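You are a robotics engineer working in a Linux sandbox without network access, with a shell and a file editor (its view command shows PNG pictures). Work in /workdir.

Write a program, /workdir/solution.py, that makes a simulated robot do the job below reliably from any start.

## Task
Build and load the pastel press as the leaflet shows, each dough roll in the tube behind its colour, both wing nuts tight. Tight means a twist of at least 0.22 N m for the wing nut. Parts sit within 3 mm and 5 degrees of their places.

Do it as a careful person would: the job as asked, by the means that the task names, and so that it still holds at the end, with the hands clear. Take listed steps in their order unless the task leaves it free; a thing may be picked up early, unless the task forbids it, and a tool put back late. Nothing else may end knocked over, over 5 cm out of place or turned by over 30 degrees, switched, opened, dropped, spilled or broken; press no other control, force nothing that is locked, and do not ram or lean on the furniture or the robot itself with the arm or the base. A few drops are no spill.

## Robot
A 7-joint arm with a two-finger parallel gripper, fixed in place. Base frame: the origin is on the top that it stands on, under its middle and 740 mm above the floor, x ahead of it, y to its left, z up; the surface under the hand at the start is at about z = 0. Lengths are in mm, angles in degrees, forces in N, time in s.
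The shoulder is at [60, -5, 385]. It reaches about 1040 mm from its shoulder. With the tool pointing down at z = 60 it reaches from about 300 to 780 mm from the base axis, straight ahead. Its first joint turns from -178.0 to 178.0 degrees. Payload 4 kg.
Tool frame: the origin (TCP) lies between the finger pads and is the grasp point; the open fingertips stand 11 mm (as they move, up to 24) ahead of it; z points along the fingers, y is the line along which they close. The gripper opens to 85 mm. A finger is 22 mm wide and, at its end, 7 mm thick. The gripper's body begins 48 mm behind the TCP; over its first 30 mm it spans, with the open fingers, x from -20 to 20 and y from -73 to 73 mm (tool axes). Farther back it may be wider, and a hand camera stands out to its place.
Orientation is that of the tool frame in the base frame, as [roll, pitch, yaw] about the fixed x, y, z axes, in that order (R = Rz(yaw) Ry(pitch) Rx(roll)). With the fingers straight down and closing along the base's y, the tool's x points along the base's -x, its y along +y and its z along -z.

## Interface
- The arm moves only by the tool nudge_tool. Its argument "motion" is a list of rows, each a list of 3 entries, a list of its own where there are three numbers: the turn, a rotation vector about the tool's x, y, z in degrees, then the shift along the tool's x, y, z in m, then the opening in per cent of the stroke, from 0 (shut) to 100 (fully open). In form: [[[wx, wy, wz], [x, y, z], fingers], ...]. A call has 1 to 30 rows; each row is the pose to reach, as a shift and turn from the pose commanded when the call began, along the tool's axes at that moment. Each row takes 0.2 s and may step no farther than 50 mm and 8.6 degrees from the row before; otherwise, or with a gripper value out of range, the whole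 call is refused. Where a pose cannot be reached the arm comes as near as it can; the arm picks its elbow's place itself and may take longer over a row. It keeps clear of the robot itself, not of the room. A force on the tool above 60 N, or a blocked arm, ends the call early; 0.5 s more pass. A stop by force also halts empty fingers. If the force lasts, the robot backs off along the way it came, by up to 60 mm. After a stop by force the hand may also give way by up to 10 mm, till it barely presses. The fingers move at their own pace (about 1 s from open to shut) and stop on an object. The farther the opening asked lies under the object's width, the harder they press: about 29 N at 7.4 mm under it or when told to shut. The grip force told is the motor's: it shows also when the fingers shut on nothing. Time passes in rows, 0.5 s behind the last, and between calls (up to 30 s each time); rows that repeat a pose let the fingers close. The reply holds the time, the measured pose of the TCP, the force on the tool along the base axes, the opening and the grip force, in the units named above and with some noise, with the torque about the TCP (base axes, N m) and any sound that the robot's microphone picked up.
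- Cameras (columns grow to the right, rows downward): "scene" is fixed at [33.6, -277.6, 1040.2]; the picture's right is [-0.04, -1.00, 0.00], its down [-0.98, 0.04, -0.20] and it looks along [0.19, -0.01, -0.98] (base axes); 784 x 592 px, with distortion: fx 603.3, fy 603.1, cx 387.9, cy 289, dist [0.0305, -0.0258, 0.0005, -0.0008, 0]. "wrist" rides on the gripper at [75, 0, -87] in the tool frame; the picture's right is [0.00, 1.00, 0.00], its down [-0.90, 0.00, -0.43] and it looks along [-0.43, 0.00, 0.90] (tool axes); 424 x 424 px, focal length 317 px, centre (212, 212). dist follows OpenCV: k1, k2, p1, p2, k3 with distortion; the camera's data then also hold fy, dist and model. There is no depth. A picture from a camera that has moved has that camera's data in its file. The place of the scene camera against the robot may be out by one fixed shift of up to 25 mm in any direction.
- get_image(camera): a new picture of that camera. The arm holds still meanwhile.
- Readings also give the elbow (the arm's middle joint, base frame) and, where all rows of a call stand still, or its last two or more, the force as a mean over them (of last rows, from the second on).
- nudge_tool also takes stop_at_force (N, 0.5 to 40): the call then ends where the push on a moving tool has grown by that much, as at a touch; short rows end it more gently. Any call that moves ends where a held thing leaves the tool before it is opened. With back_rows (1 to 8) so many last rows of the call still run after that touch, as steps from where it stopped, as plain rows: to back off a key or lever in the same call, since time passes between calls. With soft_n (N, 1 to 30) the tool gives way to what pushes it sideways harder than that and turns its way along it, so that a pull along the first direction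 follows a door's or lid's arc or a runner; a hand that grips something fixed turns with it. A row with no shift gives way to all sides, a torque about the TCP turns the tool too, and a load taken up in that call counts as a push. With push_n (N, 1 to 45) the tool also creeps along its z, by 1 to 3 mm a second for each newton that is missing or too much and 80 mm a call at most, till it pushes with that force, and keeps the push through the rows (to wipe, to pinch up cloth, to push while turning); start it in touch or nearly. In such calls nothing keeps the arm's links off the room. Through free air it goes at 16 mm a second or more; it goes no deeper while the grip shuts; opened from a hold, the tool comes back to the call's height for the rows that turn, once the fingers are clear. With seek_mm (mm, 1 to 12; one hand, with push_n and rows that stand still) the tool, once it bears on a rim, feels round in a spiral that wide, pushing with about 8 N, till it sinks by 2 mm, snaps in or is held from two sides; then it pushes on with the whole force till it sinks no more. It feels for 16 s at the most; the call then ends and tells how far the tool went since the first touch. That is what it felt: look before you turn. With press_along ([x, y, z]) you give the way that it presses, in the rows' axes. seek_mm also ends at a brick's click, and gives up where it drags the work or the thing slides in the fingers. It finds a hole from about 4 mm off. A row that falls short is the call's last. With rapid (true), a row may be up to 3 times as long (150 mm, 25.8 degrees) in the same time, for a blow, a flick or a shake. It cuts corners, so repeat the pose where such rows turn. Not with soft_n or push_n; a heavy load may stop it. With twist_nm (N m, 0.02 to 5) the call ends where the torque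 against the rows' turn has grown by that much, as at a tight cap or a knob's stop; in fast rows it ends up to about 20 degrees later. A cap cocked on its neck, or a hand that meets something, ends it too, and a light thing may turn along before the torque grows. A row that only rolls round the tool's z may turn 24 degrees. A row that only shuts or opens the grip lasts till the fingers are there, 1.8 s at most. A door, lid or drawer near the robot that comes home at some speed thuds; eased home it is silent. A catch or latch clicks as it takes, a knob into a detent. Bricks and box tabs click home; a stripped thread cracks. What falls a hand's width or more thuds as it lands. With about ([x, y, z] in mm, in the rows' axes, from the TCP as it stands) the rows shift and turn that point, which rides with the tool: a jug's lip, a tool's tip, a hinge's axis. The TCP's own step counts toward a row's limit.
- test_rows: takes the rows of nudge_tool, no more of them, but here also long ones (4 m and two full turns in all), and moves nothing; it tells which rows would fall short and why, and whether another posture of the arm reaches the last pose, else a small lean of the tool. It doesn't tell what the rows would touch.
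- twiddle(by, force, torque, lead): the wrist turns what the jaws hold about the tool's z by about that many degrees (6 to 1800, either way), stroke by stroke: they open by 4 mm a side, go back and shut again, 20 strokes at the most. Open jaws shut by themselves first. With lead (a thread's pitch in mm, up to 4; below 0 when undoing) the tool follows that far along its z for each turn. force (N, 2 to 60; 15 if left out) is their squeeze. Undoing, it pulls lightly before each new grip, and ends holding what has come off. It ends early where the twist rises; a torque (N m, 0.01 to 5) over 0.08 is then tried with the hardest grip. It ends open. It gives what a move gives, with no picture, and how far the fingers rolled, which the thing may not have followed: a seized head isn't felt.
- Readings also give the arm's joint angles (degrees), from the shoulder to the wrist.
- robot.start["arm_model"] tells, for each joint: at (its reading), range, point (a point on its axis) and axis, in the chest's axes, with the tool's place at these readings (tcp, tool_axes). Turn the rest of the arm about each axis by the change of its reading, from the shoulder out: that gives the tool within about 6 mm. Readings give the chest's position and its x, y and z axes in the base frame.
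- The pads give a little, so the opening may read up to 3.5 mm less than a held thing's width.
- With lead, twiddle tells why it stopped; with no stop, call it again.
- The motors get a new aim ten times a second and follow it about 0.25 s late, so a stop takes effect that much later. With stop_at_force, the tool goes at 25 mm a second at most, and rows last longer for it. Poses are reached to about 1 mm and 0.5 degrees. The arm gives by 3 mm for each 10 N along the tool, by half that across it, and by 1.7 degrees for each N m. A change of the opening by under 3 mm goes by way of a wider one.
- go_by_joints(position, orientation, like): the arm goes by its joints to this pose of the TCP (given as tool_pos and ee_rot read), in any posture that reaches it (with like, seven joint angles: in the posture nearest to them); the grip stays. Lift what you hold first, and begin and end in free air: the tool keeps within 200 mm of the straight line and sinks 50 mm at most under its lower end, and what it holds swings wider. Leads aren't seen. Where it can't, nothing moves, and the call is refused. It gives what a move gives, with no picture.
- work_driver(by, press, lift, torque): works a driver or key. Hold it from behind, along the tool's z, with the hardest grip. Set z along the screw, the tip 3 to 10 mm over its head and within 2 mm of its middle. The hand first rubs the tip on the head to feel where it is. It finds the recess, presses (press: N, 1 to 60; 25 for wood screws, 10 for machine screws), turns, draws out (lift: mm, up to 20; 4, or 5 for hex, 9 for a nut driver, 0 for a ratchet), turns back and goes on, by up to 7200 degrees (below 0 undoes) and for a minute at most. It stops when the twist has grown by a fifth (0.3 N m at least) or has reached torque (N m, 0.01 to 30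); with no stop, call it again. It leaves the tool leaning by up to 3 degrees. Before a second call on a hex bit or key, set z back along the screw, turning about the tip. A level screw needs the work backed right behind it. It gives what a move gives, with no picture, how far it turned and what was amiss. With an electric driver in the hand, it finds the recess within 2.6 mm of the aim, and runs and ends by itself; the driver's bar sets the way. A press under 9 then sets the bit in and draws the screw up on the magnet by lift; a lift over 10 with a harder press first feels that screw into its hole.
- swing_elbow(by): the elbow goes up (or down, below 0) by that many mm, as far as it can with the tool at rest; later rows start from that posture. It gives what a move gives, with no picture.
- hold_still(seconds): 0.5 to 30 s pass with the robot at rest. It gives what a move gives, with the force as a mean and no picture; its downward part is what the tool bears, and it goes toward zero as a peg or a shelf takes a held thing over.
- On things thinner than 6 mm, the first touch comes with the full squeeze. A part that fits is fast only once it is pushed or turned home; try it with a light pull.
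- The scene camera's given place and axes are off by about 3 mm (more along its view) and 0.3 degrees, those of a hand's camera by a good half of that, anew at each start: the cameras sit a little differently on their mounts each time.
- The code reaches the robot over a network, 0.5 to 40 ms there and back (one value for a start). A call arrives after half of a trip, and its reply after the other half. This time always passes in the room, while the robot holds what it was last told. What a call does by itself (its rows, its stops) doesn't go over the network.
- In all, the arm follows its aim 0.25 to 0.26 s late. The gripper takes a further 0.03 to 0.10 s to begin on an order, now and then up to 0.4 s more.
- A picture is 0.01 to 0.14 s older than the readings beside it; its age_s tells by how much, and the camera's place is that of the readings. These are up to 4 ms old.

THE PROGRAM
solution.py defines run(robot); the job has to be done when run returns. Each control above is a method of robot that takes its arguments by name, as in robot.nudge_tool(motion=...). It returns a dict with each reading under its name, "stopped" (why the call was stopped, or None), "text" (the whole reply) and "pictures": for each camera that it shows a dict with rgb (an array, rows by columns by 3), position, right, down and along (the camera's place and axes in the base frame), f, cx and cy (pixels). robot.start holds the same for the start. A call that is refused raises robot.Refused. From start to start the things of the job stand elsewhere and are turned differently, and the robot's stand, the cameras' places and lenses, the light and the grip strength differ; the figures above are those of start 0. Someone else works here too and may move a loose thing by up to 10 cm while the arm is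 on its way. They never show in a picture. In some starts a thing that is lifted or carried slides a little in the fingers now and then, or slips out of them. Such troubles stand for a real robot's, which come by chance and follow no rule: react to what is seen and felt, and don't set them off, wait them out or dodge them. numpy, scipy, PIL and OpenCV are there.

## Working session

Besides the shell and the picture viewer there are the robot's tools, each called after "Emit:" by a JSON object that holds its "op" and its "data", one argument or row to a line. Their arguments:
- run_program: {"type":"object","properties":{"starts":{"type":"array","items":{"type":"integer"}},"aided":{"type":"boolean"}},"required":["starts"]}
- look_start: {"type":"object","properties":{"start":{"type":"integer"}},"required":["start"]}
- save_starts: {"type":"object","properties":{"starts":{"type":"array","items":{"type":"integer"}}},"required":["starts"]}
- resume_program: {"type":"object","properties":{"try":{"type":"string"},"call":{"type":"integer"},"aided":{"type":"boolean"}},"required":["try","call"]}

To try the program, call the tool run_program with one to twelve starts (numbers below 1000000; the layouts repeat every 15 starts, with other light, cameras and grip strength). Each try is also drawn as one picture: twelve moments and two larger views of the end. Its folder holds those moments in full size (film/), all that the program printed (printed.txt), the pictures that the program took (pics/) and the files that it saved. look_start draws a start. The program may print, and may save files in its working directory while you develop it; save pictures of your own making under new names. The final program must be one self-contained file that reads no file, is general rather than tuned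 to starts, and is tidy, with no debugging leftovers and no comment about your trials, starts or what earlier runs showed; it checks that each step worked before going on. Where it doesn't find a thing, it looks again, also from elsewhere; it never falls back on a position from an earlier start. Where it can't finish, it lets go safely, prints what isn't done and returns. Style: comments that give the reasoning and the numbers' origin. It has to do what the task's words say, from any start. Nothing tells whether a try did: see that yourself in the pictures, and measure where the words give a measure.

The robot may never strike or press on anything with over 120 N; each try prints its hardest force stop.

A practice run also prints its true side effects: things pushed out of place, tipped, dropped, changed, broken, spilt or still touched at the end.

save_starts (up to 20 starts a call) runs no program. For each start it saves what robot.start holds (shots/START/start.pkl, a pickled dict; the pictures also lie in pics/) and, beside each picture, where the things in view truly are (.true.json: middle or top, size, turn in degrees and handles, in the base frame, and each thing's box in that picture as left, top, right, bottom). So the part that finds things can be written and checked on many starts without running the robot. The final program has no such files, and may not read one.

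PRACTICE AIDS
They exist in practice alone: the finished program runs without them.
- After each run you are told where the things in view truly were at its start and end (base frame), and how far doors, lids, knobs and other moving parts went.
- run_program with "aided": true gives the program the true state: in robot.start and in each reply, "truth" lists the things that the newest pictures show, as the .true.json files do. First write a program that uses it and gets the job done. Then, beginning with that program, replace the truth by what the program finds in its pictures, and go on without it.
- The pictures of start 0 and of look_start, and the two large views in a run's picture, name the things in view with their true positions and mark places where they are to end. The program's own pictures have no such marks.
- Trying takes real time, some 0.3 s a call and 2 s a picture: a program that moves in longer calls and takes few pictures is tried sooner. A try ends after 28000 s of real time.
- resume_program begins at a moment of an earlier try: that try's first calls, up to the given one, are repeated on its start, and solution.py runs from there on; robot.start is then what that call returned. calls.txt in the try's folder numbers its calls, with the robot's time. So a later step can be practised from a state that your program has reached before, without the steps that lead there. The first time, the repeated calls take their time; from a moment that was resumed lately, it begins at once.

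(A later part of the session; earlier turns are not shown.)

```bash
cd /workdir && cat src/70_looking.py
```

```text
# ---------------------------------------------------------------------------
# Looking: where to hold the camera, and keeping track of where the things are.
# ---------------------------------------------------------------------------

# What there is to find, large parts first, since they hide and carry the small ones.
PARTS = ([(model, None) for model in (BASE, RACK, BLOCK, BAR, SLAB)] + [(TUBE, None)] * 4
         + [(ROLL, colour) for colour in DOUGH] + [(RAM, None)] * 4 + [(NUT, None)] * 2)
# A part that is there scores 0.5 to 0.9, a chance likeness seldom over 0.4.
SURE, LIKELY = 0.43, 0.28
OVERVIEW = 390.0        # from this far a picture spans 520 mm, and a roll is 12 pixels thick
CLOSE = 210.0           # the fingertips are then still 75 mm from what is looked at
# Places in the board's frame: those that cover its surroundings, and those between and beyond them.
SURVEY = ((300, 40), (0, 40), (-300, 40), (-300, -160), (0, -160), (300, -160))
WIDER = ((500, -200), (500, 100), (150, 110), (-150, 110), (-500, 100), (-500, -200), (-150, -260), (150, -260))


class Scout:
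    def __init__(self, hand):
        self.hand, self.arm, self.room = hand, hand.arm, hand.room
        self.finder = Finder(self.room)
        self.reviews = 0
        self.mirages = []       # likenesses of parts that a close look didn't bear out

    def look(self, points, distance, hiding=(), unlike=(), wrist=None):
        """A picture of the points from as steeply as will do, or None.

        It is taken from another side than the views in unlike, and with the last joint near wrist.
        """
        kinematics, target = self.room.kinematics, np.mean(points, 0)
        now, options = self.arm.joints, []
        sides = [unit(view.eye - target) for view in unlike]
        for lean in (0, 12, 24, 36, 48):
            for bearing in range(0, 360, 30) if lean else [0]:
                eye = pose(target) @ turn(Z, bearing) @ turn(Y, lean) @ shift(0, 0, distance)
                alike = sum(max(36 - angle_between(eye[:3, 2], side), 0) for side in sides)
                for roll in range(0, 360, 30):
                    T = eye @ turn(Z, roll) @ turn(X, 180) @ inverse(MOUNT)
                    slack = kinematics.slack(T)
                    if slack > 4:
                        q = kinematics.joints(T)
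                        effort = 0.04 * np.abs(q - now).max() if wrist is None else 0.3 * abs(q[6] - wrist)
                        options.append((lean + 2 * alike + effort + 0.4 * max(20 - slack, 0), T))
        load, best = self.hand.load(), (np.inf, None)
        for cost, T in sorted(options, key=lambda option: option[0]):
            if cost >= best[0]:
                break
            cost += 80 * (1 - self.hand.camera(T).sees(points, hiding).mean())
            if cost < best[0] and self.room.free([T], load, 15) and self.room.way_up(T, load):
                best = cost, T
        if best[1] is None:
            return None
        self.hand.travel(best[1])
        return self.hand.picture()

    def overview(self, places):
        """Pictures from high over these places, but for those that the robot stands on."""
        places = [p for p in places if STAND[0].distance(np.r_[p[:2], 85]) > 15]
        views = [self.look(np.array([p]), OVERVIEW) for p in places]
        return [view for view in views if view]

    def on_board(self, spots):
        return [apply(self.room.board.T, (x, y, 0)) for x, y in spots]

    def find_the_board(self):
        """Sets the board from the scene camera's pictures, moving the arm aside if it hides it."""
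        arm = self.arm
        view = View(arm.robot.start["pictures"]["scene"])
        # The wrist may start near its limit, where turning either way would look the same to the plans.
        arm.line(arm.aim @ turn(Z, 0.4 * arm.joints[6]))
        for bearing in (35, -35, 0, None):
            view.tone -= colour_cast([view])
            T = find_board([view])
            if T is not None:
                return self.room.set_board(T)
            if bearing is not None:
                # Higher than anything on the table, and too close in to meet the wall.
                arm.follow(self.room.swing(arm.aim, turn(Z, bearing) @ shift(380, 0, 380) @ turn(X, 180), 40))
                view = arm.picture("scene")
        raise Trouble("the board isn't to be seen")

    def survey(self):
        """Finds everything, and how the hand camera sits on its mount. Gives views of the press."""
        room = self.room
        for thing in room.things:
            room.forget(thing)
        self.find_the_board()
        self.arm.cast = 0.0
        views = self.overview(self.on_board(SURVEY))
        if len(views) < 2:
            raise Trouble("the camera can't be brought over the board")
        self.arm.cast = colour_cast(views)
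        for view in views:
            view.tone -= self.arm.cast
        T = find_board(views)
        if T is not None:
            room.set_board(T)
        self.take_stock(views, SURE)
        if not room.press:
            views += self.overview(self.on_board(WIDER))
            self.take_stock(views, LIKELY)
        if not room.press:
            raise Trouble("the press base isn't to be found")
        close = self.calibrate(views)
        self.complete(views + close)
        return views + close

    def review(self, near):
        """Looks over the table again, first round that place: what has gone is searched for."""
        room = self.room
        # Each time from other places, 55 mm round the first ones, in case something was hidden.
        self.reviews += 1
        aside = apply(turn(Z, 137 * self.reviews), 55 * X)
        places = [near * (1, 1, 0)] + [place + aside for place in self.on_board(SURVEY)]
        views = self.overview(places)
        views += self.measure_press()
        for thing in sorted(room.loose(), key=lambda t: -t.model.radius):
            showing = self.finder.facing(views, thing)
            if showing and self.finder.refine(showing, thing) < (SURE if thing.model.radius > 40 else LIKELY):
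                note('gone', thing)  #dev
                room.forget(thing)
        self.complete(views, aside)

    def complete(self, views, aside=0):
        """Finds the parts that are missing, looking farther round if need be."""
        self.take_stock(views, SURE)
        if self.missing():
            views = views + self.overview([place + aside for place in self.on_board(WIDER)])
            self.take_stock(views, LIKELY)
        self.room.set_clutter(Clutter(views, self.room))
        note('missing', [m.name for m, c in self.missing()], [(str(t), truly(t)) for t in self.room.loose() if wrong(t)])  #dev
        show('survey', views, self.room.things)  #dev

    def missing(self):
        parts = list(PARTS)
        for thing in self.room.things:
            if (thing.model, thing.colour) in parts:
                parts.remove((thing.model, thing.colour))
        # Once the rack is empty it is only in the way, and looks much like the board.
        if not any(model in (TUBE, ROLL) for model in [m for m, _ in parts] + [t.model for t in self.room.loose()]):
            parts = [part for part in parts if part[0] is not RACK]
        return parts

    def whole_map(self):
        return Map(self.room.board.T, (-720, 720), (-420, 280), 3)

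    def take_stock(self, views, least):
        """Adds the missing parts that the views show with at least that score."""
        missing = self.missing()
        for model, colour in dict.fromkeys(missing):
            wanted = missing.count((model, colour))
            for score, thing in self.finder.candidates(views, model, colour, self.whole_map(), wanted + 3):
                score -= 0.2 * sum(m.model is model and np.linalg.norm(m.middle - thing.middle) < 8 for m in self.mirages)
                if wanted and score > least and self.is_new(thing):
                    note('found', thing, round(score, 2), desc(thing.T))  #dev
                    self.room.add(thing)
                    wanted -= 1

    def is_new(self, thing):
        """Whether the thing's place isn't taken by something known."""
        core = apply(thing.T, thing.model.middle + 0.5 * (thing.model.surface[::5] - thing.model.middle))
        solids = STAND + self.room.solids(self.room.board, self.room.rack)
        return np.mean(np.min([solid.distance(core) for solid in solids], 0) < 0) < 0.2

    def around_press(self, wrists):
        """Views of the press from different sides, with the last joint near these angles."""
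        base, views = self.room.press[0], []
        points = apply(base.T, [(x, y, z) for x in STUDS for y, z in ((-55, 10), (55, 10), (0, STUD_TOP))])
        for wrist in wrists:
            view = self.look(points, 300, STAND, views, wrist)
            views += [view] if view else []
        return views

    def calibrate(self, survey):
        """Fits the camera's mount to the large parts, seen with the hand turned well apart."""
        room = self.room
        views = self.around_press((-100, 0, 100))
        base, large = room.press[0], [t for t in room.things if t.model.radius > 40 and t is not room.board]
        for _ in range(2):
            spreads = [self.finder.rested(thing)[1] for thing in large]
            base.T = fit_tall(survey + views, BASE, base.T, spreads[large.index(base)], self.finder.others(base))[0]
            self.arm.correction = calibrate(survey + views, large + [room.board], spreads + [(3, 3, 0.01, 0.01, 0.01, 1)])
            note('mount', *difference(np.eye(4), self.arm.correction), 'base', desc(base.T))  #dev
        for thing in room.things:
            if thing.model.radius < 40:
                self.finder.refine(self.finder.facing(survey + views, thing), thing)
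        return views

    def look_at(self, thing, unlike=()):
        points = apply(thing.T, thing.model.surface)
        points = points[points[:, 2] > points[:, 2].max() - 8]
        view = self.look(points[::len(points) // 40 + 1], CLOSE + 0.7 * thing.model.radius,
                         self.finder.others(thing), unlike)
        if view is None:
            raise Trouble(f"the camera can't be brought to the {thing}")
        return view

    def confirm(self, thing):
        """Measures the thing in close views from two sides; it is forgotten if they don't show it."""
        views = []
        for least in (LIKELY, SURE - 0.08):
            views.append(self.look_at(thing, views))
            score = self.finder.refine(views, thing, (9, 6, 4, 2, 1.5, 1.5))
            note('confirm', thing, score, truly(thing))  #dev
            if score < least:
                show('unconfirmed', views, [thing])  #dev
                self.mirages.append(thing)
                self.room.forget(thing)
                raise Trouble(f"the {thing} isn't where it was")

    def see_press(self, view):
        """Follows the press as it creeps on the table; False if the view doesn't show it there."""
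        room, group = self.room, Group(self.room.press)
        others = STAND + room.solids(room.board, room.rack, self.hand.held, *room.press)
        # One view tells its height and tilt far less well than they are known.
        T = fit([view], group, room.press[0].T, (1, 1, 0.01, 0.01, 0.01, 0.7), others, (6, 4, 2, 1.5, 1.5))
        score = support([view], group, T, others)[0]
        note('press', round(score, 2), np.r_[difference(room.press[0].T, T)][[0, 1, 5]], truly(room.press[0]))  #dev
        if score > 0.45:
            room.move_press(T)
        return score > 0.45

    def fit_press(self, views, T):
        """The base's best pose near T in the views and its support, with its parts riding on it."""
        room, base = self.room, self.room.press[0]
        riders = [s.moved(T @ inverse(base.T)) for t in room.press[1:] for s in t.solids()]
        others = STAND + riders + room.solids(room.board, room.rack, self.hand.held, *room.press)
        return fit_tall(views, BASE, T, (4, 4, 2, 2, 2, 4), others)

    def measure_press(self):
        """Takes the press's pose anew from three sides, after finding it if need be. Gives the views."""
        room, base = self.room, self.room.press[0]
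        for places in (SURVEY, WIDER, None):
            views = self.around_press((None, None, None))
            T, score = self.fit_press(views, base.T) if len(views) > 1 else (base.T, 0)
            note('measure press', round(score, 2), desc(T), np.r_[difference(base.T, T)])  #dev
            if score > 0.55:
                room.move_press(T)
                return views
            if places:
                views += self.overview(self.on_board(places))
                things, room.things = room.things, [t for t in room.things if t not in room.press]
                seeds = self.finder.seeds(views, BASE, None, self.whole_map(), 2)
                poses = [T for seed in seeds for T in self.finder.leanings(BASE, seed)]
                room.things = things
                fits = [self.fit_press(views, T) for T in poses] + [(base.T, 0.45)]
                room.move_press(max(fits, key=lambda entry: entry[1])[0])
        raise Trouble("the press isn't to be found")

    def read_chips(self, views):
        """The colours of the chips in front of the bores: each of the four dough colours is on one."""
        base, votes = self.room.press[0], np.zeros((len(BORES), len(DOUGH)))
        for view, (i, x) in product(views, enumerate(BORES)):
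            points = apply(base.T, [(x + u, CHIP_Y + v, PLATE_TOP + 1) for u in (-8, 0, 8) for v in (-3, 0, 3)])
            pixels = view.project(points[view.sees(points, self.finder.others(None))])
            votes[i] += [view.sample(pixels, view.likeness((colour,))).sum() for colour in DOUGH]
        bores, colours = optimize.linear_sum_assignment(votes, maximize=True)
        note('chips', [DOUGH[k] for k in colours], votes[bores, colours], votes.sum(1))  #dev
        # Three chips that are read beyond doubt leave no choice for the fourth.
        if np.sort(votes[bores, colours])[1] < 4:
            raise Trouble("the colour chips can't be read")
        return [DOUGH[k] for k in colours]

    def shows_seated(self, part, sides):
        """Whether views from that many sides show the part in its place in the press. It is measured."""
        views = []
        for _ in range(sides):
            views.append(self.look_at(part, views))
            self.see_press(views[-1])
        if part.model is ROLL:
            # Its top lies 17 mm down the tube; only points that are seen through the mouth count.
            top = apply(part.T, np.vstack([circle(0, 0, ROLL.size[2], r)[0] for r in (2, 4)]))
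            eye = views[0].eye
            mouth = apply(inverse(part.T), top + (eye - top) * (TUBE_TOP - ROLL_TOP) / (eye - top)[:, 2:])
            pixels = views[0].project(top[np.hypot(mouth[:, 0], mouth[:, 1]) < 6])
            score = views[0].sample(pixels, views[0].likeness((part.colour,))).sum() / (len(pixels) + 1)
            note('check', part, score, len(pixels))  #dev
            show('check', views, [])  #dev
            return score > 0.3
        seat = part.T
        if part.model is NUT:
            # It may have lagged behind the fingers that turned it.
            seat = max((seat @ turn(Z, lag) for lag in range(-42, 43, 6)),
                       key=lambda T: support(views, NUT, T, self.finder.others(part))[0])
        spread = (1, 1, 0.1, 0.05, 0.05, 1) if sides == 1 else (1, 1, 1.5, 1.5, 1.5, 1)
        part.T = fit(views, part.model, seat, spread, self.finder.others(part))
        score, (move, rotation) = self.finder.score(views, part), difference(seat, part.T)
        note('check', part, score, np.r_[move, rotation], truly(part))  #dev
        show('check', views, [part])  #dev
        part.T = seat @ flat_pose(*move[:2], 0, rotation[2])
        return score > 0.35 and np.hypot(*move[:2]) < 3 and abs(move[2]) < 1.6 and np.hypot(*rotation[:2]) < 2.5
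```

```bash
cd /workdir && cat src/75_gripping.py src/80_handling.py
```

```text
# ---------------------------------------------------------------------------
# Gripping: which grip lets the hand take a part here and leave it there.
# ---------------------------------------------------------------------------

HOVER = 65.0            # this far back from a grip, the part is in the middle of the picture
LIFT = 28.0             # takes any part clear of the rack, or of what it leans on
# Costs of grips count about one for each degree that the hand leans at both ends of the way.
EASY = 60.0
DETOUR = 25.0           # setting a part down on the way to change the grip


class Face:
    """Where the pads bear on a part: either side of it along y, on a patch of its x and z.

    The fingers stay over floor, to clear the table and the part's seat. They are asked to close
    by squeeze more than the width. Long parts may be held off their middle by the offsets.
    """

    def __init__(self, width, half, z, floor, squeeze=8.0, offsets=(0,), yaw=0):
        self.width, self.floor, self.squeeze, self.offsets, self.yaw = width, floor, squeeze, offsets, yaw
        self.middle = np.array([0, 0, np.mean(z)])
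        patch = np.meshgrid(np.linspace(-half, half, 7), [0], np.linspace(z[0] + 0.5, z[1] - 0.5, 12))
        self.patch = np.stack(patch, -1).reshape(-1, 3)

    def grip(self, tilt, floors):
        """The tool's pose, leaning by tilt, that has most of the patch on the pads, and that share."""
        tip, axes = fingertip(self.width), turn(Y, 180 - tilt)[:3, :3]
        spots = np.array([(x, 0, tip - depth) for depth in range(2, 15) for x in range(-8, 9, 2)])
        origins = self.middle - spots @ axes.T
        on_pad = (self.patch - origins[:, None]) @ axes
        shares = ((np.abs(on_pad[..., 0]) < PAD_HALF + 0.5) & (on_pad[..., 2] < tip)).mean(1)
        corners = origins[:, None] + np.array([(-PAD_HALF, 0, tip), (PAD_HALF, 0, tip)]) @ axes.T
        for up, level in floors:
            shares *= (corners @ up).min(1) >= level
        best = np.argmax(shares - 0.004 * np.abs(spots[:, 0]) + 0.002 * spots[:, 2])
        return pose(origins[best], axes), shares[best]


# A part goes into the press held by its first face. The second only gets it out of a corner.
FACES = {
    SLAB: [Face(50, 11, (5, 16), 5.5, offsets=range(-60, 61, 15))],
    BLOCK: [Face(44, 11, (4, 22), 4, offsets=range(-72, 73, 18))],
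    BAR: [Face(30, 11, (3, 16), 3, offsets=range(-72, 73, 18))],
    TUBE: [Face(22, 2, (36, 55), 28)],
    ROLL: [Face(15, 2, (26, 38), 24, squeeze=3.0)],     # about 12 N, so as not to dent it
    RAM: [Face(22, 2, (26, 40), 20), Face(15, 2, (3, 21), 3)],
    NUT: [Face(22, 2, (1, NUT_HEIGHT), 2.5), Face(48, 2, (11, 20), 11.5, yaw=90)],
}


def twins(model, T):
    """Poses in which a part fills the same space; a lying one keeps its y level."""
    if not model.is_round:
        return [T, T @ turn(Z, 180)]
    if abs(T[2, 2]) > 0.9:
        return [T @ turn(Z, spin) for spin in range(0, 360, 15)]
    T = T @ turn(Z, heading(-T[2, :2]))
    return [T] if model is RAM else [T, T @ shift(0, 0, model.size[2]) @ turn(X, 180)]


class Seat:
    """Where a part is to go: at an offset from a holder, into which it slides for the last entry mm.

    It is let go drop mm short of there. A seat in the press has the part that belongs in it.
    """

    def __init__(self, holder, offset, model=None, entry=0.0, drop=0.0, colour=None):
        self.holder, self.offset, self.entry, self.drop = holder, offset, entry, drop
        self.part = model and Thing(model, self.T, colour)

    @property
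    def T(self):
        return self.holder.T @ self.offset

    def raised(self, height):
        """The motion that takes the part from its seat to that height over it."""
        return pose(self.holder.T[:3, 2] * height)


class Grip:
    """A way to take a part: the part's pose, the tool's pose in it, and how far to open for it."""

    def __init__(self, face, T, G, opening):
        self.face, self.T, self.G, self.opening = face, T, G, opening


class Planner:
    def __init__(self, arm, room):
        self.arm, self.room = arm, room
        self.memory = {}        # of costs, while nothing in the room changes
        self.failed = []        # poses of the tool at which a grip came to nothing

    def remembered(self, cost, thing, face, tool, G, *more):
        key = cost, thing, tool.round(3).tobytes(), G.round(3).tobytes()
        if key not in self.memory:
            self.memory[key] = cost(thing, face, tool, G, *more)
        return self.memory[key]

    def strain(self, T):
        """A cost for leaning, for a slanting view, and for joints near their limits."""
        lean = angle_between(T[:3, 2], -Z)
        slack = self.room.kinematics.slack(T) if lean < 62 else 0
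        if slack <= 0:
            return np.inf
        return 0.6 * lean + 0.2 * angle_between(T[:3, :3] @ MOUNT[:3, 2], -Z) + 0.6 * max(20 - slack, 0)

    def crowding(self, tool, load, *but):
        """A cost for things close beside the hand; what is just under the fingers doesn't count."""
        return 3 * max(9 - self.room.gap(shift(0, 0, 7) @ tool, load, *but), 0)

    def pick_cost(self, thing, face, tool, G):
        """The cost of gripping with the tool there, and the opening to come with."""
        room, carried = self.room, Load(face.width, thing, G)
        lifted = [shift(0, 0, height) @ tool for height in (0, LIFT / 2, LIFT)]
        if room.free(lifted, Load(face.width), 0.8, thing):
            approach = [tool @ shift(0, 0, -back) for back in (0, 10, 24, 42, HOVER)]
            for play, cost in ((7.0, 0), (3.5, 8)):
                load = Load(face.width + 2 * play)
                if room.free(approach, load, 1.5) and room.way_up(approach[-1], load) and room.way_up(lifted[-1], carried):
                    cost += 25 * sum(np.abs(np.r_[difference(tool, T)]).max() < 5 for T in self.failed)
                    return cost + self.crowding(tool, load, thing), face.width + 2 * play
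        return np.inf, None

    def place_cost(self, thing, face, tool, G, seat):
        """The cost of leaving the thing in its seat with the tool there."""
        room, opened = self.room, Load(face.width + 9)
        descent = [seat.raised(height) @ tool for height in np.linspace(seat.drop, seat.entry + LIFT, 6)]
        retreat = [descent[0] @ shift(0, 0, -back) for back in (0, 10, 24, 45)]
        if (room.free(descent, Load(face.width), 0.8, thing) and room.free(retreat, opened, 0.8, thing)
                and room.way_up(descent[-1], Load(face.width, thing, G)) and room.way_up(retreat[-1], opened)):
            return self.crowding(descent[0], opened, thing)
        return np.inf

    def best_place(self, thing, face, G, seat, limit=np.inf):
        """The best twin of the seated pose for that grip, as (cost, turn from the seat), if under the limit."""
        best = limit, None
        # A leaning hand feels its way into a seat less well than an upright one.
        options = [(1.5 * self.strain(seat.raised(seat.drop) @ T @ G), T) for T in twins(thing.model, seat.T)]
        for cost, T in sorted(options, key=lambda option: option[0]):
            if cost >= best[0]:
                break
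            cost += self.remembered(self.place_cost, thing, face, T @ G, G, seat)
            if cost < best[0]:
                best = cost, inverse(seat.T) @ T
        return best

    def grips(self, model, face, stances, rough):
        """Grips that keep the fingers off the ground in these poses of the part, with their costs."""
        floors = []
        for T in stances:
            up = twins(model, T)[0][2, :3]
            floor = min(face.floor, 3.5) if rough and not model.is_round and face.yaw == 0 else face.floor
            floors.append((Z, floor) if up[2] > 0.9 else (up, (model.surface @ up).min() + 2))
        tilts = (0, 10, 20, 30, 38, 45, 52, 65, 80, 90, 105, 120, 130, 140, 150, 180) if model.is_round else range(-48, 49, 8)
        # Just to be moved, a flat part may be taken with the pads a little askew on its sides.
        rolls = (0, -6, 6, -10, 10) if rough and model.radius > 40 else (0,)
        for tilt in tilts:
            known = []
            # On uneven ground the fingers have to stay higher.
            for more in (0, 2.5, 5):
                G, share = face.grip(tilt, [(up, level + more) for up, level in floors])
                if share < 0.4 or any(np.allclose(G, other) for other in known):
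                    continue
                known.append(G)
                for offset, roll, flip in product(face.offsets, rolls[:1 if more else None],
                                                  (0, 180) if model.is_round and tilt % 180 else (0,)):
                    askew = shift(offset, 0, 3.5 + face.width / 2 * np.sin(np.radians(abs(roll)))) @ turn(X, roll)
                    H = turn(Z, face.yaw) @ askew @ shift(0, 0, -3.5) @ G @ turn(Z, flip)
                    blind = not rough and not self.shows_slip(model, H)
                    yield 25 * (1 - share) + more + 0.35 * abs(offset) + 5 * abs(roll) + 30 * blind, H

    def shows_slip(self, model, G):
        """Whether the camera sees an end or a hole of the part in that grip, which tell how far it slid."""
        camera = Camera(G @ MOUNT, self.arm.lens.focal, self.arm.lens.centre, self.arm.lens.size)
        points = model.points[(np.abs(model.tangents[:, 0]) < 0.7) & (model.points[:, 2] > model.size[2] - 1)]
        # The fingers and the palm hide what lies beyond the grip.
        ahead = apply(inverse(G), points)[:, 0] > -PAD_HALF
        return model.radius < 40 or (ahead & camera.inside(camera.project(points), 15)).sum() >= 8

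    def plan(self, thing, seat, limit=np.inf):
        """The best grip to take the thing to the seat with, as (cost, grip), if under the limit."""
        model, rough = thing.model, seat.holder is self.room.board
        best, poses, goals = (limit, None), twins(model, thing.T), twins(model, seat.raised(seat.drop) @ seat.T)
        options = []
        for face in FACES[model][:None if rough else 1]:
            for cost, G in self.grips(model, face, (thing.T, seat.T), rough):
                # A nut is turned about the tool's own axis.
                if cost < limit and (rough or model is not NUT or G[2, 2] < -0.9999):
                    least = 1.5 * min(self.strain(T @ G) for T in goals)
                    if cost + least < limit:
                        picks = sorted(((self.strain(T @ G), T) for T in poses), key=lambda pick: pick[0])
                        options.append((cost + least + picks[0][0], cost, least, face, G, picks))
        for bound, cost, least, face, G, picks in sorted(options, key=lambda option: option[0]):
            if bound >= best[0]:
                break
            placing = None
            for strain, T in picks:
                if cost + strain + (placing or least) >= best[0]:
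                    break
                picking, opening = self.remembered(self.pick_cost, thing, face, T @ G, G)
                if opening:
                    placing = placing or self.best_place(thing, face, G, seat)[0]
                    total = cost + strain + picking + placing
                    total += 0.01 * np.abs(self.room.kinematics.joints(T @ G) - self.arm.joints).max()
                    if total < best[0]:
                        best = total, Grip(face, T, G, opening)
        return best

    def spots(self, thing, rest, period):
        """Seats on the bare table or board with plenty of room round them, the handiest first."""
        room, model = self.room, thing.model
        places = Map(room.board.T, (-520, 521), (-280, 121), 20).places.reshape(-1, 3)
        solids = room.fixed[:len(STAND)] + room.fixed[-1:] + room.solids(thing, room.board)
        free = np.min([s.distance(places * (1, 1, 0) + z * Z) for s in solids for z in (14, 80)], 0)
        # The arm is at its ease 450 mm from its shoulder.
        out = np.linalg.norm((places - room.kinematics.shoulder)[:, :2], axis=1)
        costs = np.abs(out - 450) + 0.15 * np.linalg.norm(places - thing.middle, axis=1) - 2 * np.minimum(free, model.radius + 70)
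        taken = []
        for place in places[np.argsort(costs)[:300]]:
            if len(taken) < 5 and all(np.linalg.norm(place - other) > 70 for other in taken):
                seats = []
                for yaw in range(0, period or 1, 30):
                    T = flat_pose(*place[:2], 0, heading(place) + yaw) @ rest
                    points = apply(T, model.surface)
                    rim = np.vstack([points + apply(turn(Z, a), 12 * X) for a in range(0, 360, 90)])
                    levels = room.levels(rim, thing)
                    points += levels.max() * Z
                    if (np.ptp(levels) < 0.5 and levels.max() < BOARD_TOP + 2 and room.clutter.is_bare(rim).all()
                            and min(s.distance(points).min() for s in solids) > 25):
                        seats.append(Seat(room.board, inverse(room.board.T) @ shift(0, 0, levels.mean()) @ T))
                taken += [place] * bool(seats)
                yield from seats

    def onward(self, thing, stop, seat, limit):
        """The cost of going on from a stop to the seat; a part that lies there may be stood up first."""
        here, thing.T = thing.T, stop.T
        cost = self.plan(thing, seat, limit)[0]
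        if abs(stop.T[2, 2]) < 0.9:
            cost = min(cost, self.detour(thing, seat, STANCES[thing.model][0], cost)[0])
        thing.T = here
        return cost

    def detour(self, thing, seat, stance, limit):
        """The best stop on the table in that stance, as (cost, grip, stop), if under the limit."""
        best = limit, None, None
        for n, stop in enumerate(self.spots(thing, *stance)):
            if best[0] < DETOUR + EASY and best[1] or n >= (6 if best[0] < np.inf else 24):
                break
            # Setting a part down on the table asks for no precision, so that leg counts less.
            first, grip = self.plan(thing, stop, (best[0] - DETOUR) / 0.3)
            if grip:
                first = DETOUR + 0.3 * first
                cost = first + self.onward(thing, stop, seat, best[0] - first)
                if cost < best[0] - 1:
                    best = cost, grip, stop
        return best

    def choose(self, thing, seat):
        """(cost, grip, where to): the seat, or a stop on the table where the grip can be changed."""
        self.memory = {}
        best = *self.plan(thing, seat), seat
        # The wrist turns a part over by a quarter at a time, so a ram on its head is laid down first.
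        for stance in STANCES[thing.model]:
            if best[0] > EASY and stance[0][2, 2] > -0.9 and (best[2] is seat):
                best = min(best, self.detour(thing, seat, stance, best[0]), key=lambda option: option[0])
        return best


# ---------------------------------------------------------------------------
# Handling: taking a part up, and leaving it on the table or in the press.
# ---------------------------------------------------------------------------

# Where a part is aimed at each attempt, in mm from its seat: a hole takes it from about 1.3 mm off.
ATTEMPTS = ((0, 0), (0, 0), (1.5, 0), (-1.5, 0), (0, 1.5), (0, -1.5))
SEATED = 2.2            # by touch a part's height is known this well; the lowest rim is 4 mm high


def apart(A, B):
    """How far two poses differ at most, in mm or degrees."""
    return np.abs(np.r_[difference(A, B)]).max()


class Handler:
    def __init__(self, scout, planner):
        self.scout, self.planner, self.finder = scout, planner, scout.finder
        self.hand, self.arm, self.room = scout.hand, scout.arm, scout.room

    def pick(self, thing, grip):
        """Takes the thing up. False if a last look shows it elsewhere, so that the grip has to be chosen anew."""
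        arm, hand, face = self.arm, self.hand, grip.face
        thing.T = grip.T
        hover = grip.T @ grip.G @ shift(0, 0, -HOVER)
        arm.set_fingers(grip.opening)
        hand.travel(hover)
        view = hand.picture()
        score = self.finder.refine([view], thing, (7, 5, 3, 2, 1.5, 1.5))
        note('hover', thing, score, np.r_[difference(grip.T, thing.T)], truly(thing))  #dev
        show('hover', view, [thing])  #dev
        if score < SURE:
            thing.T = grip.T
            self.scout.confirm(thing)
        tool = thing.T @ grip.G
        if apart(tool, grip.T @ grip.G) > 2.5:
            return False
        if score < SURE:
            hand.travel(hover)
        self.planner.failed.append(tool)        # till it has worked
        hand.go(tool @ shift(0, 0, -45))
        if not (hand.feel(tool @ shift(0, 0, -4), 5, 5) and hand.feel(tool, 5, 2)):
            raise Trouble(f"the hand met something on its way to the {thing}")
        # Closing centres the part between the pads and turns it flat against them; other misses stay.
        (x, _, z), (_, tilt, _) = difference(tool, arm.T)
        arm.set_fingers(face.width - face.squeeze)
        note('closed', arm.opening, arm.force, np.r_[difference(tool, arm.T)])  #dev
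        hand.held, hand.grip, hand.face = thing, grip.G @ shift(x, 0, z) @ turn(Y, tilt), face
        try:
            if not hand.holding() or arm.opening > face.width + 3:
                raise Trouble(f"the fingers didn't close on the {thing}")
            hand.see_grip(hand.picture(), lifted=False)
        except Trouble:
            hand.let_go()
            raise
        # The heaviest part weighs 8 N.
        if not hand.feel(shift(0, 0, LIFT) @ arm.aim, 25, 5):
            hand.let_go()
            raise Trouble(f"the {thing} is caught on something")
        note('lifted', arm.opening, arm.force, arm.torque)  #dev
        self.planner.failed.pop()
        return True

    def set_down(self, stop, twin):
        """Leaves the held part at a stop on the table, by touch."""
        hand, thing = self.hand, self.hand.held
        hand.travel(stop.raised(LIFT) @ stop.T @ twin @ hand.grip)
        hand.see_grip(hand.picture(), needed=False)
        home = stop.T @ twin @ hand.grip
        if hand.feel(stop.raised(8) @ home, 2.5, 3):
            hand.feel(stop.raised(-6) @ home, 2.5, 1)
        note('set down', np.r_[difference(home, self.arm.T)], self.arm.force)  #dev
        thing.T = stop.T @ twin
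        hand.let_go()

    def put_aside(self):
        """Sets the held part down wherever and however that is easiest."""
        hand, thing = self.hand, self.hand.held
        self.planner.memory, best = {}, (np.inf, None, None)
        for stance in STANCES[thing.model]:
            for stop in islice(self.planner.spots(thing, *stance), 12):
                cost, twin = self.planner.best_place(thing, hand.face, hand.grip, stop, best[0])
                if twin is not None:
                    best = cost, stop, twin
        if best[1] is None:
            raise Trouble(f"there is no place to set the {thing} down")
        self.set_down(*best[1:])

    def vantage(self, over):
        """The pose near that one from which the camera sees most of the press past the held part."""
        hand, base = self.hand, self.room.press[0]
        ahead, aside = unit(over[:3, 0] * (1, 1, 0)), unit(over[:3, 1] * (1, 1, 0))
        steps = [(x, y) for x in (0, 30) for y in (-55, 55)] if hand.held.model.radius > 40 else []
        load, best = hand.load(), (-1, over)
        for T in [over] + [pose(x * ahead + y * aside + 15 * Z) @ over for x, y in steps]:
            if self.room.free([T], load, 10):
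                camera = hand.camera(T)
                points = apply(base.T, BASE.contour(apply(inverse(base.T), camera.eye))[0])
                best = max(best, (camera.sees(points, self.room.solids(hand.held)).sum(), T), key=lambda entry: entry[0])
        return best[1]

    def aim(self, seat, twin):
        """Measures the held part and its seat in one picture, so that the camera's errors cancel."""
        hand, holder, thing = self.hand, seat.holder, self.hand.held
        before = hand.grip
        for is_last in (False, True):
            hand.travel(self.vantage(seat.raised(seat.entry + LIFT) @ seat.T @ twin @ hand.grip))
            view = hand.picture()
            hand.see_grip(view)
            if self.scout.see_press(view) or is_last:
                break
            self.scout.measure_press()
        if holder.model is not BASE:
            # The block has half a millimetre of play on the studs, and a tube as much in the block.
            T = fit([view], holder.model, holder.T, (0.4, 0.4, 0.05, 0.03, 0.03, 0.2),
                    self.room.solids(holder, thing), (2, 1.5, 1.5))
            note('holder', np.r_[difference(holder.T, T)])  #dev
            holder.T = T
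        show('aim', view, self.room.press)  #dev
        tool = seat.T @ twin @ hand.grip
        if apart(before, hand.grip) > 3 and self.planner.place_cost(thing, hand.face, tool, hand.grip, seat) == np.inf:
            raise Trouble(f"the {thing} has turned in the fingers")

    def height(self, seat, home):
        """How far the held part is over its seat, if it is seated with the tool at home."""
        return (self.arm.T - home)[:3, 3] @ seat.holder.T[:3, 2]

    def descend(self, seat, home, stages):
        """Goes down by stages (height, force, mm a row); False if the part met something."""
        return all(self.hand.feel(seat.raised(height) @ home, force, step)
                   for height, force, step in stages if height < self.height(seat, home) - 0.5)

    def lower(self, seat, home):
        """Lets the held part down into its seat by touch and leaves it there; False if it is stopped short."""
        arm, thing, up = self.arm, self.hand.held, seat.holder.T[:3, 2]
        # Slowly past the rim, faster along the way in, and slowly to the floor.
        stages = [(seat.entry + 3, 4, 3), (seat.entry - 5, 3, 1), (max(seat.drop, 4), 5, 3), (seat.drop or -6, 4, 1)]
        self.hand.go(seat.raised(seat.entry + 15) @ home)
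        untouched = self.descend(seat, home, stages)
        # A roll is too soft to be rubbed round a rim.
        if not untouched and self.height(seat, home) > seat.drop + SEATED and thing.model is not ROLL:
            note('blocked', self.height(seat, home), arm.force)  #dev
            arm.yield_to([(0 * Z, 0 * Z)] * 3, push_n=8, seek_mm=3, press_along=list(-up @ arm.T[:3, :3]))
            self.hand.mind_the_part()
            height = self.height(seat, home)
            note('seek', height, arm.stopped, np.r_[difference(seat.raised(height) @ home, arm.T)])  #dev
            if SEATED < height < seat.entry - 2:
                home = pose(arm.T[:3, 3] - height * up, home[:3, :3])
                untouched = self.descend(seat, home, stages)
        note('down', self.height(seat, home), untouched, arm.force, np.r_[difference(home, arm.T)][:2])  #dev
        if self.height(seat, home) < seat.drop + SEATED and (seat.drop or not untouched):
            self.hand.let_go()
            return True
        self.hand.go(seat.raised(seat.entry + LIFT - self.height(seat, home)) @ arm.aim, 6)
        if untouched:
            raise Trouble(f"there is nothing under the {thing}")
        return False

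    def insert(self, seat, twin, enter):
        """Brings the held part into its seat by the motion enter, measuring anew after each miss."""
        hand, thing = self.hand, self.hand.held
        for attempt, (x, y) in enumerate(ATTEMPTS):
            if attempt == 1:
                self.scout.measure_press()
            self.aim(seat, twin)
            if enter(seat, seat.T @ shift(x, y, 0) @ twin @ hand.grip):
                return
        raise Trouble(f"the {thing} doesn't go in")
```

```bash
cd /workdir && cat src/85_nuts.py src/90_job.py dev/log.py dev/n.sh dev/lib.py dev/state.py
```

```text
# ---------------------------------------------------------------------------
# The wing nuts: started by the hub, then turned by the wings' tips.
# ---------------------------------------------------------------------------

CAUGHT = 3.0            # how far a nut is on its stud once the thread holds it
TIGHT = 0.33            # N m: half as much again as is asked, as the readings scatter by 0.03
ROUND_WINGS = 58.0      # an opening at which the fingers pass the wings' tips, 48 mm apart


class Screwer:
    def __init__(self, handler):
        self.handler, self.scout = handler, handler.scout
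        self.hand, self.arm, self.room = handler.hand, handler.arm, handler.room
        self.rolled = 0.0       # from the pose in which the last joint is in the middle of its range

    def centred(self, T):
        """The tool's pose rolled so that the last joint is in the middle of its range."""
        joints = self.room.kinematics.joints(T)
        return T if joints is None else T @ turn(Z, joints[6])

    def face(self, seat):
        """Turns a nut's seat so that the hand can go half a turn either way from it."""
        upright = turn(Y, 180)
        seat.offset = inverse(seat.holder.T) @ self.centred(seat.T @ upright) @ upright

    def roll_to(self, angle):
        calls = int(abs(angle - self.rolled) / 180 + 0.99)
        for left in range(calls, 0, -1):
            self.rolled += self.arm.roll((angle - self.rolled) / left, 22)

    def resists_pull(self):
        arm = self.arm
        # Pushing has left the arm's order 1.5 mm too deep; that is taken back first.
        arm.yield_to([(0 * Z, -1.5 * Z)] * 3)
        arm.yield_to([(0 * Z, -0.5 * k * Z) for k in range(1, 13)], stop_at_force=5)
        note('pulled', arm.force, arm.stopped and arm.stopped[:40])  #dev
        self.hand.mind_the_part()
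        return arm.stopped is not None and arm.force[2] < -2

    def thread(self, seat, home):
        """Turns the held nut onto its stud and leaves it there; False if the thread doesn't take it."""
        arm, hand, handler = self.arm, self.hand, self.handler
        # A good turn passes the thread's start wherever that is. It begins half a turn back.
        hand.go(seat.raised(seat.entry + 20) @ home)
        self.rolled, caught = 0, False
        self.roll_to(-190)
        home = seat.T @ turn(Z, 190) @ inverse(seat.T) @ home
        hand.go(seat.raised(seat.entry + 15) @ home)
        if not handler.descend(seat, home, [(seat.entry + 3, 3, 3), (-4, 3, 1)]):
            note('on stud', handler.height(seat, home), arm.force, arm.joints)  #dev
            for _ in range(3):
                self.rolled += arm.roll(130, 13, push_n=4, twist_nm=0.15)
                note('threading', self.rolled, handler.height(seat, home), arm.force, arm.torque, arm.joints, arm.stopped and arm.stopped[:40])  #dev
                hand.mind_the_part()
                if arm.stopped:
                    self.roll_to(-190)      # it runs hard, so it sits askew and is undone again
                    break
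            else:
                caught = self.resists_pull()
        if caught:
            seat.offset = seat.offset @ turn(Z, -self.rolled)
            hand.let_go()
        else:
            hand.feel(seat.raised(seat.entry + LIFT - handler.height(seat, home)) @ arm.aim, 8, 3)
        self.roll_to(0)
        return caught

    def come_round(self, nut):
        """Brings the open fingers down round a nut. Gives the tool's pose in the base's frame."""
        hand, base = self.hand, self.room.press[0]
        # The fingertips stay 6 mm over the bar, and so beside the wings all the way down.
        x, y, _ = apply(inverse(base.T), nut.T[:3, 3])
        place = base.T @ shift(x, y, BAR_TOP + 6 + fingertip(NUT.size[0])) @ turn(Y, 180)
        place = inverse(base.T) @ self.centred(place)
        self.arm.set_fingers(ROUND_WINGS)
        hand.travel(base.T @ place @ shift(0, 0, -HOVER))
        if not self.scout.see_press(hand.picture()):
            self.scout.measure_press()
            hand.travel(base.T @ place @ shift(0, 0, -HOVER))
        if not hand.feel(base.T @ place, 5, 5):
            raise Trouble("the hand met something on its way to a wing nut")
        self.rolled = 0
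        return place

    def stroke(self, nut, place, degrees, step, twist):
        """Turns the nut by its wing tips, step degrees a row. Gives how far, and whether it took that twist."""
        arm, base = self.arm, self.room.press[0]
        # The pads close along the tool's y. The stroke lies about the middle of the wrist's range.
        wings, first = heading((inverse(base.T @ place) @ nut.T)[:3, 0]) - 90, -90 - degrees / 2
        self.roll_to((wings - first) % 180 + first)
        self.hand.go(base.T @ place @ turn(Z, self.rolled))
        arm.set_fingers(28)
        closed, width = arm.T, arm.opening
        turned = arm.roll(degrees, step, twist_nm=twist)
        note('stroke', turned, width, arm.opening, arm.force, arm.torque[2], arm.joints[[2, 6]], (arm.T - closed)[:3, 3], arm.stopped and arm.stopped[:40])  #dev
        self.rolled += turned
        took_twist, by_tips = "torque" in (arm.stopped or ""), min(width, arm.opening) > 40
        if turned > 150 and by_tips:
            # Half a turn carries the gripping tool to the stud's other side: the stud is midway.
            miss = (arm.T + closed)[:3, 3] / 2 - (base.T @ place)[:3, 3]
            self.room.move_press(pose(0.7 * miss * (1, 1, 0)) @ base.T)
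        # Pads that miss the tips shut to 28 mm and drive the wings with their edges, 46 degrees on.
        wings = heading((place @ turn(Z, self.rolled + (90 if arm.opening > 40 else 136)))[:3, 0])
        nut.T = base.T @ flat_pose(*place[:2, 3], BAR_TOP + PITCH * (self.to_go(nut) - turned) / 360, wings)
        arm.set_fingers(ROUND_WINGS)
        return turned, took_twist

    def screw(self, nut, degrees, step, twist):
        """Turns a nut that far or till it takes that twist. Gives after how many degrees it did."""
        place, left, took_twist = self.come_round(nut), degrees, False
        while left > 5 and not took_twist:
            # A call has 30 rows, two of which hold the last pose.
            turned, took_twist = self.stroke(nut, place, min(left, 28 * step, 180), step, twist)
            left -= max(turned, 1)
        self.roll_to(0)
        self.hand.go(self.room.press[0].T @ place @ shift(0, 0, -45))
        return degrees - left if took_twist else np.inf

    def to_go(self, nut):
        """How many degrees the nut has to turn till it meets the bar."""
        return 360 * (apply(inverse(self.room.press[0].T), nut.T[:3, 3])[2] - BAR_TOP) / PITCH

    def tighten(self, nuts):
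        """Runs both nuts down to just over the bar, then tightens them in turn.

        The bar lies on the rams, between the studs: one nut tightened alone would tip it.
        """
        for nut in nuts:
            if self.to_go(nut) > 300:
                self.screw(nut, self.to_go(nut) - 270, 15, 0.12)
        still = 0
        for nut in nuts * 12:
            # Slow rows stop within a few degrees of the twist.
            turned = self.screw(nut, 168, 3, TIGHT)
            note('tighten', turned, self.to_go(nut), truly(nut))  #dev
            still = still + 1 if turned < 12 else 0
            if still == len(nuts):
                return
        raise Trouble("the wing nuts don't get tight")


# ---------------------------------------------------------------------------
# The job: the leaflet's steps, and setting things right after a mishap.
# ---------------------------------------------------------------------------

MISHAPS_IN_A_ROW, MISHAPS_IN_ALL = 7, 30


class Job:
    def __init__(self, robot):
        self.arm = Arm(robot)
        self.room = Room(self.arm.kinematics)
        self.hand = Hand(self.arm, self.room)
        self.scout = Scout(self.hand)
        self.planner = Planner(self.arm, self.room)
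        self.handler = Handler(self.scout, self.planner)
        self.screwer = Screwer(self.handler)
        self.steps = []         # the seats of each of the leaflet's steps
        self.tight = False
        self.mishaps = 0

    def read_the_leaflet(self):
        """Finds everything and lays out the steps; the base's chips tell where each roll goes."""
        colours = self.scout.read_chips(self.scout.survey())
        base = self.room.press[0]
        slab = Seat(base, shift(0, 0, PLATE_TOP), SLAB, entry=4)
        block = Seat(base, shift(0, 0, SLAB_TOP), BLOCK, entry=STUD_TOP - SLAB_TOP)
        tubes = [Seat(block.part, shift(x, 0, 0), TUBE, entry=BLOCK_TOP - SLAB_TOP) for x in BORES]
        # The fingers can't follow a roll into its tube, so it slides the last 33 mm by itself.
        rolls = [Seat(tube.part, np.eye(4), ROLL, entry=TUBE_TOP - SLAB_TOP, drop=33, colour=colour)
                 for tube, colour in zip(tubes, colours)]
        rams = [Seat(tube.part, shift(0, 0, ROLL_TOP - SLAB_TOP), RAM, entry=TUBE_TOP - ROLL_TOP) for tube in tubes]
        bar = Seat(base, shift(0, 0, RAM_TOP), BAR, entry=STUD_TOP - RAM_TOP)
        nuts = [Seat(base, shift(x, 0, STUD_TOP - CAUGHT), NUT, entry=CAUGHT) for x in STUDS]
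        self.steps = [[slab], [block], tubes, rolls, rams, [bar], nuts]

    def pending(self):
        """The empty seats of the first step that isn't done."""
        empty = ([seat for seat in step if seat.part not in self.room.press] for step in self.steps)
        return next(filter(None, empty), [])

    def choose(self):
        """The handiest of the parts that are due, its grip, and its seat or a stop on the way there."""
        pairs = []
        for thing in self.room.loose():
            seats = [s for s in self.pending() if (s.part.model, s.part.colour) == (thing.model, thing.colour)]
            if seats and thing.model is NUT:
                self.screwer.face(seats[0])
            pairs += [(thing, seat) for seat in seats[:1]]
        if not pairs:
            raise Trouble(f"no {self.pending()[0].part} is to be found")
        self.planner.memory = {}
        for thing, seat in sorted(pairs, key=lambda pair: self.planner.plan(*pair)[0]):
            cost, grip, stop = self.planner.choose(thing, seat)
            note('--', thing, cost, stop is seat, grip and grip.G[:3, 2:].T)  #dev
            if grip:
                return thing, grip, stop
        raise Trouble(f"the {thing} can't be gripped where it is")

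    def put_one_in(self):
        """Puts a part into one of the pending seats, changing the grip on the way if need be."""
        handler = self.handler
        for _ in range(12):
            thing, grip, seat = self.choose()
            twin = self.planner.best_place(thing, grip.face, grip.G, seat)[1]
            if not handler.pick(thing, grip):
                continue
            if seat.part is None:
                handler.set_down(seat, twin)
                continue
            handler.insert(seat, twin, self.screwer.thread if thing.model is NUT else handler.lower)
            self.room.forget(thing)
            if not (self.take_over(seat, 1) or self.take_over(seat, 2)):
                raise Trouble(f"the {thing} doesn't sit in its place")
            return
        raise Trouble(f"no good grip is to be had on the {thing}")

    def take_over(self, seat, sides):
        """Counts the seat's part as in the press if views from that many sides show it there."""
        seat.part.T = seat.T
        is_seated = self.scout.shows_seated(seat.part, sides)
        if is_seated:
            self.room.add(seat.part)
            self.room.press.append(seat.part)
        return is_seated

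    def tighten(self):
        self.screwer.tighten([seat.part for seat in self.steps[-1]])
        self.tight = True

    def free_the_hand(self):
        """Sets down what the hand still holds, and takes it out from among the parts."""
        arm, hand = self.arm, self.hand
        if hand.holding():
            self.handler.put_aside()
        elif hand.held:
            self.room.forget(hand.held)
            hand.held = None
        if hand.load().lowest(arm.T) < SAFE_LEVEL:
            arm.line(arm.aim @ shift(0, 0, -45), 12)

    def recover(self):
        """After a mishap nothing is taken on trust: the table is looked over again."""
        near = self.arm.T[:3, 3]
        self.free_the_hand()
        if self.steps:
            # A part that slipped out over its seat may have fallen into it.
            for seat in self.pending():
                if (seat.part.model, seat.part.colour) in self.scout.missing():
                    self.take_over(seat, 2)
            self.scout.review(near)

    def persist(self, action):
        """Repeats the action till it works."""
        for attempt in range(MISHAPS_IN_A_ROW + 1):
            try:
                if attempt:
                    self.recover()
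                return action()
            except Trouble as trouble:
                note('TROUBLE', trouble)  #dev
                print(f"{trouble}")
                self.mishaps += 1
                if attempt == MISHAPS_IN_A_ROW or self.mishaps > MISHAPS_IN_ALL:
                    raise

    def do(self):
        self.persist(self.read_the_leaflet)
        while self.pending():
            self.persist(lambda: self.pending() and self.put_one_in())
        self.persist(self.tighten)

    def stand_clear(self):
        """Leaves nothing in the hand, and the hand over everything."""
        try:
            self.free_the_hand()
        except Trouble:
            # With no free place to be reached, the part is let down where it is.
            self.arm.line(shift(0, 0, -self.hand.load().lowest(self.arm.T)) @ self.arm.aim, 4, stop_at_force=4)
            self.arm.set_fingers(self.arm.opening + 9)
            self.hand.held = None
        self.hand.rise(SAFE_LEVEL + 40)

    def undone(self):
        parts = [str(seat.part) for step in self.steps for seat in step if seat.part not in self.room.press]
        return ", ".join((parts if self.steps else ["all parts"]) + ["tightening the wing nuts"] * (not self.tight))


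def run(robot):
    job = Job(robot)
    try:
        job.do()
    except Trouble:
        pass        # it has been printed, and what is left is told below
    finally:
        job.stand_clear()
        print(f"Not done: {job.undone()}." if job.undone() else "The press is built and loaded, both wing nuts tight.")


# ---- development only ----
import pickle as _pickle, time as _time, os as _os, traceback as _tb
np.set_printoptions(precision=2,suppress=True,linewidth=200)
_S={'n':0,'t':0,'k':0}
def desc(T): return '%s yaw %.2f tilt %s'%(T[:3,3],heading(T[:3,0]),np.degrees(T[:2,2]))
def note(*a):
    with open('notes.txt','a') as f: print(_S['n'],'t%.0f'%_S['t'],*[('%.2f'%x if isinstance(x,float) else x) for x in a],file=f)
def truly(thing):
    c=[t for t in _S.get('truth',[]) if thing.model.name in t['name'] and (thing.colour or '') in t['name']]
    if not c: return 'T?'
    t=min(c,key=lambda t:np.linalg.norm(thing.middle-t['centre']))
    return 'T%s t%d'%((t['centre']-thing.middle).round(1),t['tilt'])
def wrong(thing):
    c=[t for t in _S.get('all',{}).values() if thing.model.name in t['name'] and (thing.colour or '') in t['name']]
    return bool(c) and min(np.linalg.norm(thing.middle-t['centre']) for t in c)>4
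def show(tag,views,things):
    views=views if isinstance(views,list) else [views]; ims=[]
    for v in views:
        s=2; im=cv2.resize(np.clip(v.rgb,0,255).astype('u1'),None,fx=s,fy=s,interpolation=cv2.INTER_CUBIC)
        for t in things:
            P,px,n=v.contour(t.model,t.T,[q for u in things if u is not t for q in u.solids()])
            if not len(P): continue
            o,w=v.find_edges(px,n,1.5)
            for p,oo,ww in zip(px,o,w):
                q=np.round((p+0.5)*s-0.5).astype(int)
                im[q[1]:q[1]+2,q[0]:q[0]+2]=(0,255,0) if ww>0 and abs(oo)<0.5 else ((255,255,0) if ww>0 and abs(oo)<1.2 else (255,0,0))
        ims.append(im)
    if ims:
        while len(ims)>3 and len(ims)%3: ims.append(0*ims[0])
        cv2.imwrite('s%04d_%s.jpg'%(_S['n'],tag),np.vstack([np.hstack(ims[i:i+3]) for i in range(0,len(ims),3)])[...,::-1])
class _Log:
    def __init__(s,r):
        s._r=r; s.start=r.start; s.Refused=r.Refused; s.f=open('log.pkl','wb'); s.txt=open('log.txt','w')
        s._put('start',{},r.start)
    def _put(s,name,kw,rep):
        _pickle.dump((_S['n'],name,kw,rep),s.f); s.f.flush(); _S['t']=rep.get('t',_S['t']); _S['truth']=rep.get('truth') or _S.get('truth',[])
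        _S.setdefault('all',{}).update({(t['name'],tuple(t['centre'])):t for t in _S['truth']})
        k={a:b for a,b in kw.items() if a!='motion'}
        if 'motion' in kw: k['rows']=len(kw['motion']); m=kw['motion'][-1]; k['last']=[np.round(m[0],1).tolist(),np.round(np.array(m[1])*1000,2).tolist(),round(m[2],1)]
        t=' | '.join(l for l in rep['text'].split('\n') if not l.startswith(('chest','elbow','joints allow')))
        print(_S['n'],name,k,'=>',t,file=s.txt,flush=True)
    def __getattr__(s,name):
        f=getattr(s._r,name)
        def g(**kw):
            try: rep=f(**kw)
            except s.Refused as e:
                _S['n']+=1; print(_S['n'],name,'REFUSED',e,file=s.txt,flush=True); raise
            _S['n']+=1; s._put(name,kw,rep); return rep
        return g
_run=run
def run(robot):
    t0=_time.time(); c0=_time.process_time()
    try: _run(_Log(robot))
    except Exception:
        note(_tb.format_exc()); print(_tb.format_exc()[-600:])
    note('END real %.0f cpu %.0f'%(_time.time()-t0,_time.process_time()-c0))
#!/bin/bash
# n.sh run from to : compact notes
awk -v a=$2 -v b=$3 '$1+0>=a && $1+0<=b' runs/$1/notes.txt | grep -v "^ \[" | sed 's/ t[0-9]* / /; s/  */ /g; s/\[ /[/g; s/ \]/]/g; s/-0\. /0 /g; s/-0\.\]/0]/g' | cut -c1-${4:-150}
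import glob,pickle,sys
for f in sorted(glob.glob('/workdir/src/[0-9]*.py')): exec(compile(open(f).read(),f,'exec'))
def note(*a): pass
def show(*a): pass
np.set_printoptions(precision=2,suppress=True,linewidth=200)
def L(f): return pickle.load(open(f,'rb'))
def save(f,im): cv2.imwrite(f,np.clip(im,0,255).astype('u1')[...,::-1])
def draw(v,things,s=2,others=(),crop=None,label=None):
    im=cv2.resize(np.clip(v.rgb,0,255).astype('u1'),None,fx=s,fy=s,interpolation=cv2.INTER_CUBIC)
    allp=[]
    for t in things:
        ot=[q for u in things if u is not t for q in u.solids()]+list(others)
        P,px,n=v.contour(t.model,t.T,ot)
        if not len(P): continue
        allp.append(px)
        o,w=v.find_edges(px,n,1.5)
        for p,oo,ww in zip(px,o,w):
            q=np.round((p+0.5)*s-0.5).astype(int)
            c=(0,255,0) if ww>0 and abs(oo)<0.5 else ((255,255,0) if ww>0 and abs(oo)<1.2 else (255,0,0))
            im[q[1]:q[1]+1+(s>2),q[0]:q[0]+1+(s>2)]=c
    if crop:
        c=v.project(things[0].middle)*s; h=crop*s//2
        im=np.pad(im,((h*2,h*2),(h*2,h*2),(0,0)))
        c=np.clip(c,-h,424*s+h).astype(int)+2*h
        im=im[c[1]-h:c[1]+h,c[0]-h:c[0]+h].copy()
    if label: cv2.putText(im,label,(3,12),0,0.45,(255,0,255))
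    return im
def grid(ims,cols):
    h=max(i.shape[0] for i in ims);w=max(i.shape[1] for i in ims)
    W=np.zeros((h*((len(ims)+cols-1)//cols),w*cols,3),'u1')
    for k,i in enumerate(ims): W[k//cols*h:k//cols*h+i.shape[0],k%cols*w:k%cols*w+i.shape[1]]=i
    return W
def desc(T): return '%s yaw %.2f tilt %s'%(T[:3,3],heading(T[:3,0]),np.degrees(T[:2,2]))
def records(run):
    f=open(glob.glob(f'/workdir/runs/{run}*')[0]+'/log.pkl','rb') if not run.startswith('/') else open(run+'/log.pkl','rb')
    while True:
        try: yield pickle.load(f)
        except Exception: return
def reading(r): return pose(r['tool_pos'],Rotation.from_euler('xyz',r['ee_rot'],degrees=True).as_matrix())
import sys; sys.path.insert(0,'/workdir/dev')
from f1 import *
import lib
class FakeRobot:
    def __init__(s,st): s.start=st
BY={m.name:m for m in (BOARD,RACK,BASE,SLAB,BLOCK,BAR,TUBE,ROLL,RAM,NUT)}
def job_for(n):
    d=glob.glob(f'runs/00[89]_start{n}')[0]; st,views,truth=load(d)
    job=Job(FakeRobot(st)); room=job.room; f=f'dev/cache/{n}.pkl'
    try:
        B,things=L(f); room.set_board(B)
        room.things+=[Thing(BY[m],T,c) for m,T,c in things]
        room.rack=next(t for t in room.things if t.model is RACK); room.press=[t for t in room.things if t.model is BASE]
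    except FileNotFoundError:
        room.set_board(find_board(views)); job.scout.take_stock(views,0.45); job.scout.take_stock(views,0.3)
        pickle.dump((room.board.T,[(t.model.name,t.T,t.colour) for t in room.things if t is not room.board]),open(f,'wb'))
    room.set_clutter(Clutter(views,room))
    return job
if __name__=='__main__':
    for n in sys.argv[1:]: print(n,[(m.name,c) for m,c in job_for(n).scout.missing()])
```

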